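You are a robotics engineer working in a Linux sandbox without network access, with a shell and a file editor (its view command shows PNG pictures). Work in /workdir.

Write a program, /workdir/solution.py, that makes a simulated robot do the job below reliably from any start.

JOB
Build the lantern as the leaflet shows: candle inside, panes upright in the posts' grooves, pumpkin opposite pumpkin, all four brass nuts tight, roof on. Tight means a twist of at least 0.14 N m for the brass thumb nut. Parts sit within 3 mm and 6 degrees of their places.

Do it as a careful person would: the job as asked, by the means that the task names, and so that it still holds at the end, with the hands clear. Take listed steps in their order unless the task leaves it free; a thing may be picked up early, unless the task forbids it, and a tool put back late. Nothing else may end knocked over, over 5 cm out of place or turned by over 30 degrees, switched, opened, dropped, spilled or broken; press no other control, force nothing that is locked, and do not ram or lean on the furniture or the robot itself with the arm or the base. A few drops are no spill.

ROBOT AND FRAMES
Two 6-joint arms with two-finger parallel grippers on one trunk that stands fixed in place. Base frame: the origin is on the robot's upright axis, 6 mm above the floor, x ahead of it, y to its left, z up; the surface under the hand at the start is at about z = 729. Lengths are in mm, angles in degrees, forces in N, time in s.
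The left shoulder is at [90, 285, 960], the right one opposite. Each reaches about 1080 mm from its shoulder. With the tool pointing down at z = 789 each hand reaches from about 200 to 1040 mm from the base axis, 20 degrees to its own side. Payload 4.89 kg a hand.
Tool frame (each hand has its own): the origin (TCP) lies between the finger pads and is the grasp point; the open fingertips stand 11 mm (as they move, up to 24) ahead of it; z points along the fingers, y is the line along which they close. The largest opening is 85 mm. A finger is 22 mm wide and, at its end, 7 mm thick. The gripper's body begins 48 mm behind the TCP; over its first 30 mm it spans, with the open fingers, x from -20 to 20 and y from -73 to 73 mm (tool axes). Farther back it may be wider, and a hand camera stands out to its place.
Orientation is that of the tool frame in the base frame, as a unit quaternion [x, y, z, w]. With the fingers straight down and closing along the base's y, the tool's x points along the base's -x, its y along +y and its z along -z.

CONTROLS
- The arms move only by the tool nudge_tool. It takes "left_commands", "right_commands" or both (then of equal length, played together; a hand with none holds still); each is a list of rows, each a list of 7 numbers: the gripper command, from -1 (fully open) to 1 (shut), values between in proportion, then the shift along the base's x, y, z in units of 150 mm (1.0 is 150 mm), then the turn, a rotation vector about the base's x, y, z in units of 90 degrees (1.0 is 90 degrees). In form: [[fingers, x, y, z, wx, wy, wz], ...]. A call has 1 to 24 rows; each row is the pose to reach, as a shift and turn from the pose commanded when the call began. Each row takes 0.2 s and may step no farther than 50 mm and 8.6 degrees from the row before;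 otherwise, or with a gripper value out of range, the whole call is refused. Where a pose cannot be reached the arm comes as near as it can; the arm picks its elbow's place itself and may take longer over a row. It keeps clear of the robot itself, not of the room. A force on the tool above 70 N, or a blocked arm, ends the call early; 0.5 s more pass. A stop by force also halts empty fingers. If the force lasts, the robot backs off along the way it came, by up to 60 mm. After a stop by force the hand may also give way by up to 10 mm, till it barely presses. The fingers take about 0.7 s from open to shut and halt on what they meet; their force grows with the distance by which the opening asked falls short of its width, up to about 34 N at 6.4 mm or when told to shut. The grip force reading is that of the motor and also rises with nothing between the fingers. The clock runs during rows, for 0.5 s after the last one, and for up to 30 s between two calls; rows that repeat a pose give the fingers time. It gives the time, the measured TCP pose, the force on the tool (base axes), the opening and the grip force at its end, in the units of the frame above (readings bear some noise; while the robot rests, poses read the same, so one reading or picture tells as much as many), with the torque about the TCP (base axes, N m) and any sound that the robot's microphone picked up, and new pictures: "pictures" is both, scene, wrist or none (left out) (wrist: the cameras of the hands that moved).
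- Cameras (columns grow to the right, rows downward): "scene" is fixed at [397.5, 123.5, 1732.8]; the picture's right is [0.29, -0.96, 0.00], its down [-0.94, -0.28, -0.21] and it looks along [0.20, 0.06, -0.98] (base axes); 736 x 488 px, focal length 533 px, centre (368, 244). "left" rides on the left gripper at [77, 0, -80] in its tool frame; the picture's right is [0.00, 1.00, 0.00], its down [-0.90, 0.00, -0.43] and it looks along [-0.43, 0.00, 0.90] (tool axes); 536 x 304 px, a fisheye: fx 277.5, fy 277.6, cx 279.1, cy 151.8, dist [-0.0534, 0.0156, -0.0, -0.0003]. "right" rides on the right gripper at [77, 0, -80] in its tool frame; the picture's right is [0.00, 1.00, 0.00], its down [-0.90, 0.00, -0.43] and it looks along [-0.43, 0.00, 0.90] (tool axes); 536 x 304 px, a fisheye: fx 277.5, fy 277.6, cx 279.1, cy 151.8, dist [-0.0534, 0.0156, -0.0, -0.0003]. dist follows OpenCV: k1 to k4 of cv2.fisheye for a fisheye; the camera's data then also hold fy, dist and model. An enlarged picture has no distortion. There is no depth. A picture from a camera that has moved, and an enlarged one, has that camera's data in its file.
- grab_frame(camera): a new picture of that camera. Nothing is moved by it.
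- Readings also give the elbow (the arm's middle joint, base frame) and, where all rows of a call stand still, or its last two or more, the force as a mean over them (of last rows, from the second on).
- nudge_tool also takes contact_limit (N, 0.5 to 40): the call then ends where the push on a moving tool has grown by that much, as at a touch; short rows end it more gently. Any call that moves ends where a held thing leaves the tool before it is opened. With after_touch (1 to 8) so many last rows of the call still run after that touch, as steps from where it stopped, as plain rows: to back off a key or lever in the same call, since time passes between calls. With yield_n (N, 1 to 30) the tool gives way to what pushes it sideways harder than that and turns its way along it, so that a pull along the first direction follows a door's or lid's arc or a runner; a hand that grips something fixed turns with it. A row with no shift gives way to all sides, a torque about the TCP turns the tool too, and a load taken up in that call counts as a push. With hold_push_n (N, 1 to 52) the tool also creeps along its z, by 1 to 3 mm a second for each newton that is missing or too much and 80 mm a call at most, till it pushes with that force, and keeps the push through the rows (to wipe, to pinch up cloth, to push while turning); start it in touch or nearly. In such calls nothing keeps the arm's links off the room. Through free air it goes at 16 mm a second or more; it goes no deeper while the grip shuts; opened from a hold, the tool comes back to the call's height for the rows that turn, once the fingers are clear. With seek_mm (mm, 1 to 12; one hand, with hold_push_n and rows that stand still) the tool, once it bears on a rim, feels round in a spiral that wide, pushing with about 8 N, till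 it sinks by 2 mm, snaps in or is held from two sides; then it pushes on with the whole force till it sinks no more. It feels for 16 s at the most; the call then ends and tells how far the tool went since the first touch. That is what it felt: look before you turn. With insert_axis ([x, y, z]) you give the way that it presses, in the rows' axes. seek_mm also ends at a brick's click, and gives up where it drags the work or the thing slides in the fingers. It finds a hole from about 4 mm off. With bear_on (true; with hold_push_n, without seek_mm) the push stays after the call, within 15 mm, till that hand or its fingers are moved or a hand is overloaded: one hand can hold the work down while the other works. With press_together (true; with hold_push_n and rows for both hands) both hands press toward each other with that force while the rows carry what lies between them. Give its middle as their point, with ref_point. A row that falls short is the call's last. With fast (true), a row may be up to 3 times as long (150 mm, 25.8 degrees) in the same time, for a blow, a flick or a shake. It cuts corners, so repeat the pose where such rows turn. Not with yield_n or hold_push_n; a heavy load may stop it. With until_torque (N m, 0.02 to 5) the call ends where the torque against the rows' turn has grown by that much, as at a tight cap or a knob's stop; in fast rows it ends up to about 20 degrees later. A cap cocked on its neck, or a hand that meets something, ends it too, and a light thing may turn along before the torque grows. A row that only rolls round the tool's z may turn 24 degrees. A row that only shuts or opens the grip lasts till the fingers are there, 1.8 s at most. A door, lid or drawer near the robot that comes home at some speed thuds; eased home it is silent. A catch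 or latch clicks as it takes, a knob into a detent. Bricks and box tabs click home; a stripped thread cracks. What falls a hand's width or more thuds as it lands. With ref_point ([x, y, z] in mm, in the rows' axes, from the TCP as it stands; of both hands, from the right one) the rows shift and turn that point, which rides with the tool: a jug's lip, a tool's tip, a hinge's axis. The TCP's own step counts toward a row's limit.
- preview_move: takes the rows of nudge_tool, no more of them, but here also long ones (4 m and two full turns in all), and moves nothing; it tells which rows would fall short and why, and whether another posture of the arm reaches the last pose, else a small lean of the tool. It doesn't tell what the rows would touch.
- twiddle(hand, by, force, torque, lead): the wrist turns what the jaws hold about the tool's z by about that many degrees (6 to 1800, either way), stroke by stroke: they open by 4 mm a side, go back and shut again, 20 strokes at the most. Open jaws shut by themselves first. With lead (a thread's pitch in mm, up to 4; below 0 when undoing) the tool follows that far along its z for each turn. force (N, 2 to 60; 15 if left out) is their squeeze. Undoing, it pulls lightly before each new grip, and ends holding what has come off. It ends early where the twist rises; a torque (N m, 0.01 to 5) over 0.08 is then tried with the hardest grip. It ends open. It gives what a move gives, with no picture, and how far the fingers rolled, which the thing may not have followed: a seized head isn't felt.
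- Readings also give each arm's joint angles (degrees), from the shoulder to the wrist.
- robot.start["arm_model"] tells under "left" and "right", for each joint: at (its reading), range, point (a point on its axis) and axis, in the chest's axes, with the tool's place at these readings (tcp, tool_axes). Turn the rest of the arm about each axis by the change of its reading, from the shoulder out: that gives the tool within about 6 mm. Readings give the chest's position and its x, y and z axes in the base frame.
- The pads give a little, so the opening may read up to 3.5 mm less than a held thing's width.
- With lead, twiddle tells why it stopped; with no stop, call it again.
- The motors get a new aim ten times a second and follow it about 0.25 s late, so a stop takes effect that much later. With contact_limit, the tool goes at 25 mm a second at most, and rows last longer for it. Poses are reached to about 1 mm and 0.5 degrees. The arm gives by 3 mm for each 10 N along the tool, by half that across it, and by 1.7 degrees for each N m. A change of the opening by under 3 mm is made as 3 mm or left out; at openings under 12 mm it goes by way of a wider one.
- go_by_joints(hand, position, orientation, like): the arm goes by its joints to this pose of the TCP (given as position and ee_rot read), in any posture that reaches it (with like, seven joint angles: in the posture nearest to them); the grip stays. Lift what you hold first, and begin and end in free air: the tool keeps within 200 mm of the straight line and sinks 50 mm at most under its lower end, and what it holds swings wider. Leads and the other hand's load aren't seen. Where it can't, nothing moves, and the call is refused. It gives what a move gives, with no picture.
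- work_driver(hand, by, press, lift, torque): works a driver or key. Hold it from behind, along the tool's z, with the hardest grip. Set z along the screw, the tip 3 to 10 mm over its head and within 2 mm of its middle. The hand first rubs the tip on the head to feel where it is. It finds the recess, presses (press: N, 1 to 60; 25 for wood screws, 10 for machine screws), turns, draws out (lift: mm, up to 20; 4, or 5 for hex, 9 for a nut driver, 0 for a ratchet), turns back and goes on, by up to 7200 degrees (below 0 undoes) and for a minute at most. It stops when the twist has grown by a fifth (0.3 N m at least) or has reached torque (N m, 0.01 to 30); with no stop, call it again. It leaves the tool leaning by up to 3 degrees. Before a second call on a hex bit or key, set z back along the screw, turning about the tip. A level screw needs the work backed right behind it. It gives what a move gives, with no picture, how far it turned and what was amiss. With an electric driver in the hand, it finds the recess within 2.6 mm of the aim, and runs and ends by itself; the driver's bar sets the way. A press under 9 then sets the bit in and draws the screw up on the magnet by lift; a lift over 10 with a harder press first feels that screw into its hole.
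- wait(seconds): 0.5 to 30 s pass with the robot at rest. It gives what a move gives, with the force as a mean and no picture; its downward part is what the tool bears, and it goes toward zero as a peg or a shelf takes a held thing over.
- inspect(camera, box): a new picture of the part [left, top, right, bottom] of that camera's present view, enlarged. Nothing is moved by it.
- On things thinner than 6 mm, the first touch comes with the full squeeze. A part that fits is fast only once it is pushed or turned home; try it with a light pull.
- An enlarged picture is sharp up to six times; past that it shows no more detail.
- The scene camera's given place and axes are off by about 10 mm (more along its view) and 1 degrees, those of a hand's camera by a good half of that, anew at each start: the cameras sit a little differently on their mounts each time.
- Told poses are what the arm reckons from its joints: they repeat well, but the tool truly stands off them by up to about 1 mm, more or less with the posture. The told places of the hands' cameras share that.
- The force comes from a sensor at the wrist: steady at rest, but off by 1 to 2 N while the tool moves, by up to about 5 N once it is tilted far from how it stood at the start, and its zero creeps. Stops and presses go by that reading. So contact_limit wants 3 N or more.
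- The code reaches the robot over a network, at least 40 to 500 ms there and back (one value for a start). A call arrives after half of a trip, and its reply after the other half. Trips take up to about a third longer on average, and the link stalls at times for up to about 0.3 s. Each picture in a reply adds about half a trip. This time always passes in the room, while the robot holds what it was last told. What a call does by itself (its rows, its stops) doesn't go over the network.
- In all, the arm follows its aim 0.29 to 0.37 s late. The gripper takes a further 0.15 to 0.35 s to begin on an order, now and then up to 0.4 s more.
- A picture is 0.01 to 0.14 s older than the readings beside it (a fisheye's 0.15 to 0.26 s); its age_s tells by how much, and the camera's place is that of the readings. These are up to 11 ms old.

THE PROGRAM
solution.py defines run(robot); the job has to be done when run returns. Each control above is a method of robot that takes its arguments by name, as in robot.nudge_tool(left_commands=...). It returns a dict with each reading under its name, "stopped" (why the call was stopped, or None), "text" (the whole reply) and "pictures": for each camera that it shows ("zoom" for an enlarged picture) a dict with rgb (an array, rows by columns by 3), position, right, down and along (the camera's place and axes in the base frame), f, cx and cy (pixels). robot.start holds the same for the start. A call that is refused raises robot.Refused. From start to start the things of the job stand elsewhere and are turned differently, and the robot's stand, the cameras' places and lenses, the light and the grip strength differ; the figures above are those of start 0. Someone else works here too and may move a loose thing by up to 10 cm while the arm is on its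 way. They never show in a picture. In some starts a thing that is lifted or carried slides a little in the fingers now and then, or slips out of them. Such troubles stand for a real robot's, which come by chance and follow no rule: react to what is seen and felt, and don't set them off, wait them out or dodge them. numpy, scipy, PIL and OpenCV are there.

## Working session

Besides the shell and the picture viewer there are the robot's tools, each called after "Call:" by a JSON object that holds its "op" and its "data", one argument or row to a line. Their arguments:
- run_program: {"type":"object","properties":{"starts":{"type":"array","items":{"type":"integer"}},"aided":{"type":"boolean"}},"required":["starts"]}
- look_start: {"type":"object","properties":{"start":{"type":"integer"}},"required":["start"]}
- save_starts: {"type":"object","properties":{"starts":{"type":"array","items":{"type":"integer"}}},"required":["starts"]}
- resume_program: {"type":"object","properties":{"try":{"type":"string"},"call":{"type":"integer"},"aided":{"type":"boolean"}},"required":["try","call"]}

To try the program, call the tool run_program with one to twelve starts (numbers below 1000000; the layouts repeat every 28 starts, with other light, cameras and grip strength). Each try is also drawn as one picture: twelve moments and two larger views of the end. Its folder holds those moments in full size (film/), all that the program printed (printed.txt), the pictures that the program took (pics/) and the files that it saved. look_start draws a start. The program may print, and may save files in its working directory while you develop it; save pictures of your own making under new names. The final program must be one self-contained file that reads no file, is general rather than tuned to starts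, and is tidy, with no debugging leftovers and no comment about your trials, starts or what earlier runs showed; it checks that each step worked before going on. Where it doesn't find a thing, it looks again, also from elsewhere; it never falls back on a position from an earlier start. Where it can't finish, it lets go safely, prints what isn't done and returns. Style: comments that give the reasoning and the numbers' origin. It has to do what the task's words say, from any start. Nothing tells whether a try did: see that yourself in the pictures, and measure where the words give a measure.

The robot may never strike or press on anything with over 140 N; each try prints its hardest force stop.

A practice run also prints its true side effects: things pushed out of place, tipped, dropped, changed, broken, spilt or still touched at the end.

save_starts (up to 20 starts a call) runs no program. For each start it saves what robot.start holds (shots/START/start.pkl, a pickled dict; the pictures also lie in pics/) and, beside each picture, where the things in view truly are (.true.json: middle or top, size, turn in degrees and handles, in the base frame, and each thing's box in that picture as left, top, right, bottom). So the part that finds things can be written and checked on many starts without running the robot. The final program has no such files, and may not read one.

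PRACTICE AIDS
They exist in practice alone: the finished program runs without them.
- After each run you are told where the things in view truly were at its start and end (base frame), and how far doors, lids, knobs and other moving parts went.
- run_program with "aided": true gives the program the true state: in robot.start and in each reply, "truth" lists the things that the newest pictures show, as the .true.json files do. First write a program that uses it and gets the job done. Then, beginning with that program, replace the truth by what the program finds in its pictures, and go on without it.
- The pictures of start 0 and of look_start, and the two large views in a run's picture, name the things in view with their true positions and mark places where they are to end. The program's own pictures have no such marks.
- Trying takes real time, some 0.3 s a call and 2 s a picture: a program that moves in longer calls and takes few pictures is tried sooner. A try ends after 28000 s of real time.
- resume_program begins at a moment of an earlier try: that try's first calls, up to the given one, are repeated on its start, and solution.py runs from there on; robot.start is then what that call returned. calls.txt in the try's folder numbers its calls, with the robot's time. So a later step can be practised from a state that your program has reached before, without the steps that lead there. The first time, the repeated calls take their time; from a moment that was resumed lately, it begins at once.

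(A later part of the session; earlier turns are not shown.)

Call:
{"op": "run_program", "data": {
  "starts": [18,19,20,21,22,23,24,25],
  "aided": true
}}

```text
start 18: the program crashed; ended at 287 s after 158 calls; force stops 0; side effects: none; picture: runs/022_start18/film.png
truly, at the start (base frame, mm): lantern base middle [576.0, 216.0, 794.0], turned 114.0 degrees; grooved post middle [498.0, 424.0, 777.0], turned -82.0 degrees; grooved post middle [698.0, 577.0, 777.0], turned 19.0 degrees; grooved post middle [727.0, 465.0, 777.0], turned -86.0 degrees; grooved post middle [618.0, 611.0, 777.0], turned 146.0 degrees; pumpkin pane middle [617.0, 360.0, 781.0], turned -86.0 degrees; leaf pane middle [573.0, 358.0, 781.0], turned -86.0 degrees; pumpkin pane middle [661.0, 363.0, 781.0], turned -86.0 degrees; leaf pane middle [704.0, 366.0, 781.0], turned -86.0 degrees; battery candle middle [703.0, 183.0, 762.0], turned -144.0 degrees; lantern frame middle [602.0, -23.0, 737.0], turned 1.0 degrees; lantern roof middle [721.0, 7.0, 752.0], turned -168.0 degrees; brass thumb nut middle [772.0, -123.0, 741.0], turned 122.0 degrees; brass thumb nut middle [585.0, -115.0, 741.0], turned -131.0 degrees; brass thumb nut middle [479.0, -128.0, 741.0], turned -108.0 degrees; brass thumb nut middle [466.0, 0.0, 741.0], turned 38.0 degrees
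truly, at the end (base frame, mm): lantern base middle [576.0, 216.0, 794.0], turned 114.0 degrees; grooved post middle [498.0, 424.0, 777.0], turned -82.0 degrees; grooved post middle [698.0, 577.0, 777.0], turned 19.0 degrees; grooved post middle [727.0, 465.0, 777.0], turned -86.0 degrees; grooved post middle [668.0, 640.0, 742.0], turned 104.0 degrees; pumpkin pane middle [617.0, 360.0, 781.0], turned -86.0 degrees; leaf pane middle [573.0, 358.0, 781.0], turned -86.0 degrees; pumpkin pane middle [661.0, 363.0, 781.0], turned -86.0 degrees; leaf pane middle [704.0, 366.0, 781.0], turned -86.0 degrees; battery candle middle [710.0, 177.0, 762.0], turned -153.0 degrees; lantern frame middle [611.0, -17.0, 737.0], turned -1.0 degrees; lantern roof middle [702.0, 26.0, 752.0], turned 171.0 degrees; brass thumb nut middle [772.0, -123.0, 741.0], turned 122.0 degrees; brass thumb nut middle [600.0, -240.0, 743.0], turned -129.0 degrees; brass thumb nut middle [529.0, -554.0, 742.0], turned -174.0 degrees; brass thumb nut middle [466.0, 0.0, 741.0], turned 38.0 degrees
Traceback (most recent call last):
  File "solution.py", line 1696, in run
    job.travel(hand.nearest_station(tool_pose((min(c[0]+dx,750),c[1]+dy,job.table+LOOK),0))); hand.close_view(c+at_height(rectangle(110 if 'nut' not in t['name'] else 50),0))
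    ~~~~~~~~~~^^^^^^^^^^^^^^^^^^^^^^^^^^^^^^^^^^^^^^^^^^^^^^^^^^^^^^^^^^^^^^^^^^^^^^^^^^^^^^
  File "solution.py", line 1089, in travel
    hand.go(self.over(hand.aim, height), self.over(place, height), place, step=30 if hand.load else ROW_MM, rest=rest)
    ~~~~~~~^^^^^^^^^^^^^^^^^^^^^^^^^^^^^^^^^^^^^^^^^^^^^^^^^^^^^^^^^^^^^^^^^^^^^^^^^^^^^^^^^^^^^^^^^^^^^^^^^^^^^^^^^^^
  File "solution.py", line 924, in go
    raise Setback(f"the {self.side} hand did not arrive: {stopped}")
<run_path>.Setback: the left hand did not arrive: stopped in row 5 (left hand): the arm was blocked (forearm on something outside); the commanded pose is now the measured one

start 19: the program ran to its end; ended at 252 s after 160 calls; force stops 0; side effects: none; picture: runs/022_start19/film.png
truly, at the start (base frame, mm): lantern base middle [695.0, 177.0, 800.0], turned -12.0 degrees; grooved post middle [620.0, 462.0, 782.0], turned -100.0 degrees; grooved post middle [579.0, 400.0, 782.0], turned -4.0 degrees; grooved post middle [562.0, 329.0, 782.0], turned -54.0 degrees; grooved post middle [803.0, 487.0, 782.0], turned -169.0 degrees; pumpkin pane middle [672.0, 375.0, 786.0], turned -87.0 degrees; leaf pane middle [628.0, 372.0, 786.0], turned -87.0 degrees; pumpkin pane middle [716.0, 377.0, 786.0], turned -87.0 degrees; leaf pane middle [760.0, 379.0, 786.0], turned -87.0 degrees; battery candle middle [777.0, -76.0, 768.0], turned -107.0 degrees; lantern frame middle [614.0, -29.0, 742.0], turned -78.0 degrees; lantern roof middle [751.0, 41.0, 758.0], turned 26.0 degrees; brass thumb nut middle [485.0, 181.0, 747.0], turned -54.0 degrees; brass thumb nut middle [723.0, -72.0, 747.0], turned 173.0 degrees; brass thumb nut middle [473.0, 52.0, 747.0], turned 112.0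 degrees; brass thumb nut middle [566.0, -162.0, 747.0], turned 98.0 degrees
truly, at the end (base frame, mm): lantern base middle [695.0, 177.0, 800.0], turned -12.0 degrees; grooved post middle [620.0, 462.0, 782.0], turned -100.0 degrees; grooved post middle [579.0, 400.0, 782.0], turned -4.0 degrees; grooved post middle [517.0, 383.0, 747.0], turned -169.0 degrees; grooved post middle [803.0, 487.0, 782.0], turned -169.0 degrees; pumpkin pane middle [672.0, 369.0, 793.0], turned -87.0 degrees; leaf pane middle [628.0, 372.0, 786.0], turned -87.0 degrees; pumpkin pane middle [716.0, 377.0, 786.0], turned -87.0 degrees; leaf pane middle [760.0, 379.0, 786.0], turned -87.0 degrees; battery candle middle [777.0, -76.0, 768.0], turned -107.0 degrees; lantern frame middle [614.0, -33.0, 742.0], turned -75.0 degrees; lantern roof middle [751.0, 41.0, 758.0], turned 26.0 degrees; brass thumb nut middle [485.0, 181.0, 747.0], turned -56.0 degrees; brass thumb nut middle [723.0, -72.0, 747.0], turned 174.0 degrees; brass thumb nut middle [473.0, 52.0, 747.0], turned 112.0 degrees; brass thumb nut middle [566.0, -162.0, 747.0], turned 98.0 degrees

start 20: the program crashed; ended at 244 s after 162 calls; force stops 0; side effects: none; picture: runs/022_start20/film.png
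truly, at the start (base frame, mm): lantern base middle [657.0, 218.0, 788.0], turned -169.0 degrees; grooved post middle [618.0, 494.0, 771.0], turned -66.0 degrees; grooved post middle [452.0, 557.0, 771.0], turned -22.0 degrees; grooved post middle [713.0, 491.0, 771.0], turned -76.0 degrees; grooved post middle [740.0, 563.0, 771.0], turned -163.0 degrees; pumpkin pane middle [581.0, 377.0, 775.0], turned -74.0 degrees; leaf pane middle [539.0, 365.0, 775.0], turned -74.0 degrees; pumpkin pane middle [623.0, 389.0, 775.0], turned -74.0 degrees; leaf pane middle [665.0, 401.0, 775.0], turned -74.0 degrees; battery candle middle [434.0, 197.0, 756.0], turned 169.0 degrees; lantern frame middle [604.0, 44.0, 731.0], turned -88.0 degrees; lantern roof middle [750.0, 5.0, 746.0], turned 67.0 degrees; brass thumb nut middle [855.0, -60.0, 735.0], turned -127.0 degrees; brass thumb nut middle [471.0, -113.0, 735.0], turned 131.0 degrees; brass thumb nut middle [460.0, -1.0, 735.0], turned -38.0 degrees; brass thumb nut middle [540.0, 152.0, 735.0], turned 97.0 degrees
truly, at the end (base frame, mm): lantern base middle [657.0, 218.0, 788.0], turned -169.0 degrees; grooved post middle [618.0, 494.0, 771.0], turned -66.0 degrees; grooved post middle [452.0, 557.0, 771.0], turned -22.0 degrees; grooved post middle [713.0, 491.0, 771.0], turned -76.0 degrees; grooved post middle [720.0, 609.0, 736.0], turned -164.0 degrees; pumpkin pane middle [575.0, 397.0, 779.0], turned -74.0 degrees; leaf pane middle [539.0, 365.0, 775.0], turned -74.0 degrees; pumpkin pane middle [623.0, 389.0, 775.0], turned -74.0 degrees; leaf pane middle [665.0, 402.0, 775.0], turned -74.0 degrees; battery candle middle [509.0, 53.0, 745.0], turned -33.0 degrees; lantern frame middle [603.0, 38.0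, 731.0], turned -89.0 degrees; lantern roof middle [750.0, 5.0, 746.0], turned 67.0 degrees; brass thumb nut middle [855.0, -60.0, 735.0], turned -127.0 degrees; brass thumb nut middle [471.0, -113.0, 735.0], turned 131.0 degrees; brass thumb nut middle [540.0, 152.0, 735.0], turned 97.0 degrees; pane holder middle [602.0, 383.0, 737.0], turned -74.0 degrees
Traceback (most recent call last):
  File "solution.py", line 1696, in run
    job.travel(hand.nearest_station(tool_pose((min(c[0]+dx,750),c[1]+dy,job.table+LOOK),0))); hand.close_view(c+at_height(rectangle(110 if 'nut' not in t['name'] else 50),0))
    ~~~~~~~~~~^^^^^^^^^^^^^^^^^^^^^^^^^^^^^^^^^^^^^^^^^^^^^^^^^^^^^^^^^^^^^^^^^^^^^^^^^^^^^^
  File "solution.py", line 1089, in travel
    hand.go(self.over(hand.aim, height), self.over(place, height), place, step=30 if hand.load else ROW_MM, rest=rest)
    ~~~~~~~^^^^^^^^^^^^^^^^^^^^^^^^^^^^^^^^^^^^^^^^^^^^^^^^^^^^^^^^^^^^^^^^^^^^^^^^^^^^^^^^^^^^^^^^^^^^^^^^^^^^^^^^^^^
  File "solution.py", line 924, in go
    raise Setback(f"the {self.side} hand did not arrive: {stopped}")
<run_path>.Setback: the left hand did not arrive: stopped in row 6 (left hand): the arm was blocked (forearm on something outside); the commanded pose is now the measured one

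start 21: the program ran to its end; ended at 277 s after 190 calls; force stops 0; side effects: none; picture: runs/022_start21/film.png
truly, at the start (base frame, mm): lantern base middle [674.0, 30.0, 803.0], turned -103.0 degrees; grooved post middle [468.0, 494.0, 786.0], turned -77.0 degrees; grooved post middle [686.0, 438.0, 786.0], turned 28.0 degrees; grooved post middle [533.0, 530.0, 786.0], turned -44.0 degrees; grooved post middle [753.0, 575.0, 786.0], turned -171.0 degrees; pumpkin pane middle [536.0, 375.0, 790.0], turned -65.0 degrees; leaf pane middle [496.0, 356.0, 790.0], turned -65.0 degrees; pumpkin pane middle [576.0, 393.0, 790.0], turned -65.0 degrees; leaf pane middle [616.0, 412.0, 790.0], turned -65.0 degrees; battery candle middle [715.0, 293.0, 771.0], turned 20.0 degrees; lantern frame middle [389.0, 127.0, 746.0], turned -144.0 degrees; lantern roof middle [613.0, -96.0, 761.0], turned -90.0 degrees; brass thumb nut middle [477.0, -81.0, 750.0], turned 108.0 degrees; brass thumb nut middle [536.0, -59.0, 750.0], turned -66.0 degrees; brass thumb nut middle [723.0, -145.0, 750.0], turned 171.0 degrees; brass thumb nut middle [801.0, -86.0, 750.0], turned 17.0 degrees
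truly, at the end (base frame, mm): lantern base middle [674.0, 30.0, 803.0], turned -103.0 degrees; grooved post middle [422.0, 478.0, 751.0], turned -72.0 degrees; grooved post middle [686.0, 438.0, 786.0], turned 28.0 degrees; grooved post middle [533.0, 530.0, 786.0], turned -44.0 degrees; grooved post middle [753.0, 575.0, 786.0], turned -171.0 degrees; pumpkin pane middle [536.0, 375.0, 790.0], turned -65.0 degrees; leaf pane middle [496.0, 356.0, 790.0], turned -65.0 degrees; pumpkin pane middle [601.0, 237.0, 743.0], turned 121.0 degrees; leaf pane middle [616.0, 412.0, 790.0], turned -65.0 degrees; battery candle middle [666.0, 273.0, 771.0], turned 6.0 degrees; lantern frame middle [391.0, 116.0, 746.0], turned -156.0 degrees; lantern roof middle [617.0, -96.0, 761.0], turned -115.0 degrees; brass thumb nut middle [477.0, -81.0, 750.0], turned 108.0 degrees; brass thumb nut middle [536.0, -60.0, 750.0], turned -65.0 degrees; brass thumb nut middle [679.0, -234.0, 750.0], turned -177.0 degrees; brass thumb nut middle [801.0, -86.0, 750.0], turned 17.0 degrees

start 22: the program ran to its end; ended at 264 s after 164 calls; force stops 0; side effects: none; picture: runs/022_start22/film.png
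truly, at the start (base frame, mm): lantern base middle [567.0, 238.0, 792.0], turned 14.0 degrees; grooved post middle [560.0, 469.0, 775.0], turned -83.0 degrees; grooved post middle [518.0, 566.0, 775.0], turned 14.0 degrees; grooved post middle [682.0, 514.0, 775.0], turned -70.0 degrees; grooved post middle [691.0, 473.0, 775.0], turned -155.0 degrees; pumpkin pane middle [571.0, 386.0, 779.0], turned -84.0 degrees; leaf pane middle [527.0, 382.0, 779.0], turned -84.0 degrees; pumpkin pane middle [615.0, 391.0, 779.0], turned -84.0 degrees; leaf pane middle [659.0, 395.0, 779.0], turned -84.0 degrees; battery candle middle [749.0, 109.0, 761.0], turned -150.0 degrees; lantern frame middle [450.0, 28.0, 735.0], turned -32.0 degrees; lantern roof middle [658.0, 96.0, 751.0], turned 76.0 degrees; brass thumb nut middle [614.0, -23.0, 740.0], turned 70.0 degrees; brass thumb nut middle [564.0, -131.0, 740.0], turned 11.0 degrees; brass thumb nut middle [679.0, -118.0, 740.0], turned -117.0 degrees; brass thumb nut middle [661.0, 3.0, 740.0], turned 130.0 degrees
truly, at the end (base frame, mm): lantern base middle [567.0, 238.0, 792.0], turned 14.0 degrees; grooved post middle [560.0, 469.0, 775.0], turned -83.0 degrees; grooved post middle [518.0, 566.0, 775.0], turned 14.0 degrees; grooved post middle [682.0, 514.0, 775.0], turned -69.0 degrees; grooved post middle [633.0, 487.0, 740.0], turned -71.0 degrees; pumpkin pane middle [571.0, 386.0, 779.0], turned -84.0 degrees; leaf pane middle [527.0, 382.0, 779.0], turned -84.0 degrees; pumpkin pane middle [613.0, 390.0, 779.0], turned -84.0 degrees; leaf pane middle [658.0, 395.0, 779.0], turned -84.0 degrees; battery candle middle [749.0, 109.0, 761.0], turned -150.0 degrees; lantern frame middle [445.0, 45.0, 735.0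], turned -23.0 degrees; lantern roof middle [645.0, 96.0, 751.0], turned 78.0 degrees; brass thumb nut middle [614.0, -23.0, 740.0], turned 70.0 degrees; brass thumb nut middle [563.0, -131.0, 740.0], turned 10.0 degrees; brass thumb nut middle [646.0, -231.0, 740.0], turned -172.0 degrees; brass thumb nut middle [661.0, 3.0, 740.0], turned 130.0 degrees

start 23: the program ran to its end; ended at 315 s after 193 calls; force stops 0; side effects: none; picture: runs/022_start23/film.png
truly, at the start (base frame, mm): lantern base middle [690.0, 240.0, 807.0], turned 103.0 degrees; grooved post middle [501.0, 424.0, 790.0], turned -62.0 degrees; grooved post middle [481.0, 522.0, 790.0], turned 24.0 degrees; grooved post middle [656.0, 506.0, 790.0], turned -95.0 degrees; grooved post middle [801.0, 552.0, 790.0], turned -149.0 degrees; pumpkin pane middle [617.0, 393.0, 794.0], turned -96.0 degrees; leaf pane middle [573.0, 397.0, 794.0], turned -96.0 degrees; pumpkin pane middle [661.0, 388.0, 794.0], turned -96.0 degrees; leaf pane middle [704.0, 384.0, 794.0], turned -96.0 degrees; battery candle middle [737.0, 72.0, 775.0], turned 177.0 degrees; lantern frame middle [636.0, 26.0, 750.0], turned 175.0 degrees; lantern roof middle [473.0, -7.0, 765.0], turned 43.0 degrees; brass thumb nut middle [569.0, 225.0, 754.0], turned -122.0 degrees; brass thumb nut middle [809.0, 23.0, 754.0], turned -107.0 degrees; brass thumb nut middle [498.0, 194.0, 754.0], turned -126.0 degrees; brass thumb nut middle [821.0, -103.0, 754.0], turned -98.0 degrees
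truly, at the end (base frame, mm): lantern base middle [690.0, 240.0, 807.0], turned 103.0 degrees; grooved post middle [501.0, 424.0, 790.0], turned -62.0 degrees; grooved post middle [549.0, 544.0, 755.0], turned 98.0 degrees; grooved post middle [656.0, 506.0, 790.0], turned -95.0 degrees; grooved post middle [801.0, 552.0, 790.0], turned -149.0 degrees; pumpkin pane middle [617.0, 393.0, 794.0], turned -96.0 degrees; leaf pane middle [573.0, 397.0, 794.0], turned -96.0 degrees; pumpkin pane middle [724.0, 521.0, 747.0], turned 84.0 degrees; leaf pane middle [704.0, 384.0, 794.0], turned -96.0 degrees; battery candle middle [739.0, 83.0, 764.0], turned -162.0 degrees; lantern frame middle [648.0, 66.0, 750.0], turned 170.0 degrees; lantern roof middle [480.0, 2.0, 765.0], turned 34.0 degrees; brass thumb nut middle [568.0, 227.0, 754.0], turned -122.0 degrees; brass thumb nut middle [809.0, 23.0, 754.0], turned -107.0 degrees; brass thumb nut middle [500.0, 193.0, 754.0], turned -126.0 degrees; brass thumb nut middle [821.0, -103.0, 754.0], turned -98.0 degrees

start 24: the program ran to its end; ended at 187 s after 119 calls; force stops 0; side effects: none; picture: runs/022_start24/film.png
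truly, at the start (base frame, mm): lantern base middle [749.0, 478.0, 798.0], turned 85.0 degrees; grooved post middle [783.0, 726.0, 781.0], turned -81.0 degrees; grooved post middle [772.0, 798.0, 781.0], turned 14.0 degrees; grooved post middle [919.0, 604.0, 781.0], turned -67.0 degrees; grooved post middle [880.0, 731.0, 781.0], turned 165.0 degrees; pumpkin pane middle [759.0, 610.0, 785.0], turned -99.0 degrees; leaf pane middle [716.0, 617.0, 785.0], turned -99.0 degrees; pumpkin pane middle [803.0, 603.0, 785.0], turned -99.0 degrees; leaf pane middle [846.0, 596.0, 785.0], turned -99.0 degrees; battery candle middle [839.0, 272.0, 766.0], turned 94.0 degrees; lantern frame middle [662.0, 264.0, 741.0], turned -97.0 degrees; lantern roof middle [616.0, 78.0, 756.0], turned -105.0 degrees; brass thumb nut middle [889.0, 94.0, 745.0], turned 158.0 degrees; brass thumb nut middle [634.0, 141.0, 745.0], turned 62.0 degrees; brass thumb nut middle [813.0, 149.0, 745.0], turned 116.0 degrees; brass thumb nut middle [896.0, 483.0, 745.0], turned -12.0 degrees
truly, at the end (base frame, mm): lantern base middle [749.0, 478.0, 798.0], turned 85.0 degrees; grooved post middle [783.0, 726.0, 781.0], turned -81.0 degrees; grooved post middle [772.0, 798.0, 781.0], turned 14.0 degrees; grooved post middle [919.0, 604.0, 781.0], turned -67.0 degrees; grooved post middle [880.0, 731.0, 781.0], turned 165.0 degrees; pumpkin pane middle [759.0, 610.0, 785.0], turned -99.0 degrees; leaf pane middle [716.0, 617.0, 785.0], turned -99.0 degrees; pumpkin pane middle [803.0, 603.0, 785.0], turned -99.0 degrees; leaf pane middle [846.0, 596.0, 785.0], turned -99.0 degrees; battery candle middle [839.0, 272.0, 766.0], turned 94.0 degrees; lantern frame middle [662.0, 256.0, 741.0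], turned -96.0 degrees; lantern roof middle [621.0, 98.0, 756.0], turned -88.0 degrees; brass thumb nut middle [889.0, 94.0, 745.0], turned 158.0 degrees; brass thumb nut middle [633.0, 142.0, 745.0], turned 62.0 degrees; brass thumb nut middle [813.0, 149.0, 745.0], turned 116.0 degrees; brass thumb nut middle [896.0, 483.0, 745.0], turned -12.0 degrees

start 25: the program ran to its end; ended at 315 s after 194 calls; force stops 0; side effects: none; picture: runs/022_start25/film.png
truly, at the start (base frame, mm): lantern base middle [587.0, 190.0, 796.0], turned -51.0 degrees; grooved post middle [557.0, 476.0, 779.0], turned -83.0 degrees; grooved post middle [498.0, 528.0, 779.0], turned -16.0 degrees; grooved post middle [753.0, 521.0, 779.0], turned -99.0 degrees; grooved post middle [742.0, 565.0, 779.0], turned 168.0 degrees; pumpkin pane middle [626.0, 370.0, 783.0], turned -90.0 degrees; leaf pane middle [582.0, 370.0, 783.0], turned -90.0 degrees; pumpkin pane middle [670.0, 370.0, 783.0], turned -90.0 degrees; leaf pane middle [714.0, 370.0, 783.0], turned -90.0 degrees; battery candle middle [554.0, -183.0, 764.0], turned -7.0 degrees; lantern frame middle [528.0, -48.0, 739.0], turned 82.0 degrees; lantern roof middle [739.0, 219.0, 754.0], turned 22.0 degrees; brass thumb nut middle [651.0, -118.0, 743.0], turned -97.0 degrees; brass thumb nut middle [629.0, 37.0, 743.0], turned 9.0 degrees; brass thumb nut middle [679.0, -54.0, 743.0], turned 104.0 degrees; brass thumb nut middle [750.0, -35.0, 743.0], turned 81.0 degrees
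truly, at the end (base frame, mm): lantern base middle [587.0, 190.0, 796.0], turned -51.0 degrees; grooved post middle [507.0, 426.0, 744.0], turned -1.0 degrees; grooved post middle [498.0, 528.0, 779.0], turned -16.0 degrees; grooved post middle [753.0, 521.0, 779.0], turned -99.0 degrees; grooved post middle [742.0, 565.0, 779.0], turned 168.0 degrees; pumpkin pane middle [599.0, 364.0, 799.0], turned -106.0 degrees; leaf pane middle [580.0, 371.0, 783.0], turned -90.0 degrees; pumpkin pane middle [670.0, 370.0, 783.0], turned -90.0 degrees; leaf pane middle [714.0, 370.0, 783.0], turned -90.0 degrees; battery candle middle [516.0, -174.0, 753.0], turned -167.0 degrees; lantern frame middle [530.0, -35.0, 739.0], turned 80.0 degrees; lantern roof middle [737.0, 217.0, 754.0], turned 22.0 degrees; brass thumb nut middle [598.0, -90.0, 744.0], turned 2.0 degrees; brass thumb nut middle [629.0, 37.0, 743.0], turned 9.0 degrees; brass thumb nut middle [727.0, -116.0, 743.0], turned 104.0 degrees; brass thumb nut middle [750.0, -35.0, 743.0], turned 81.0 degrees
the nut is not as it was seen
```

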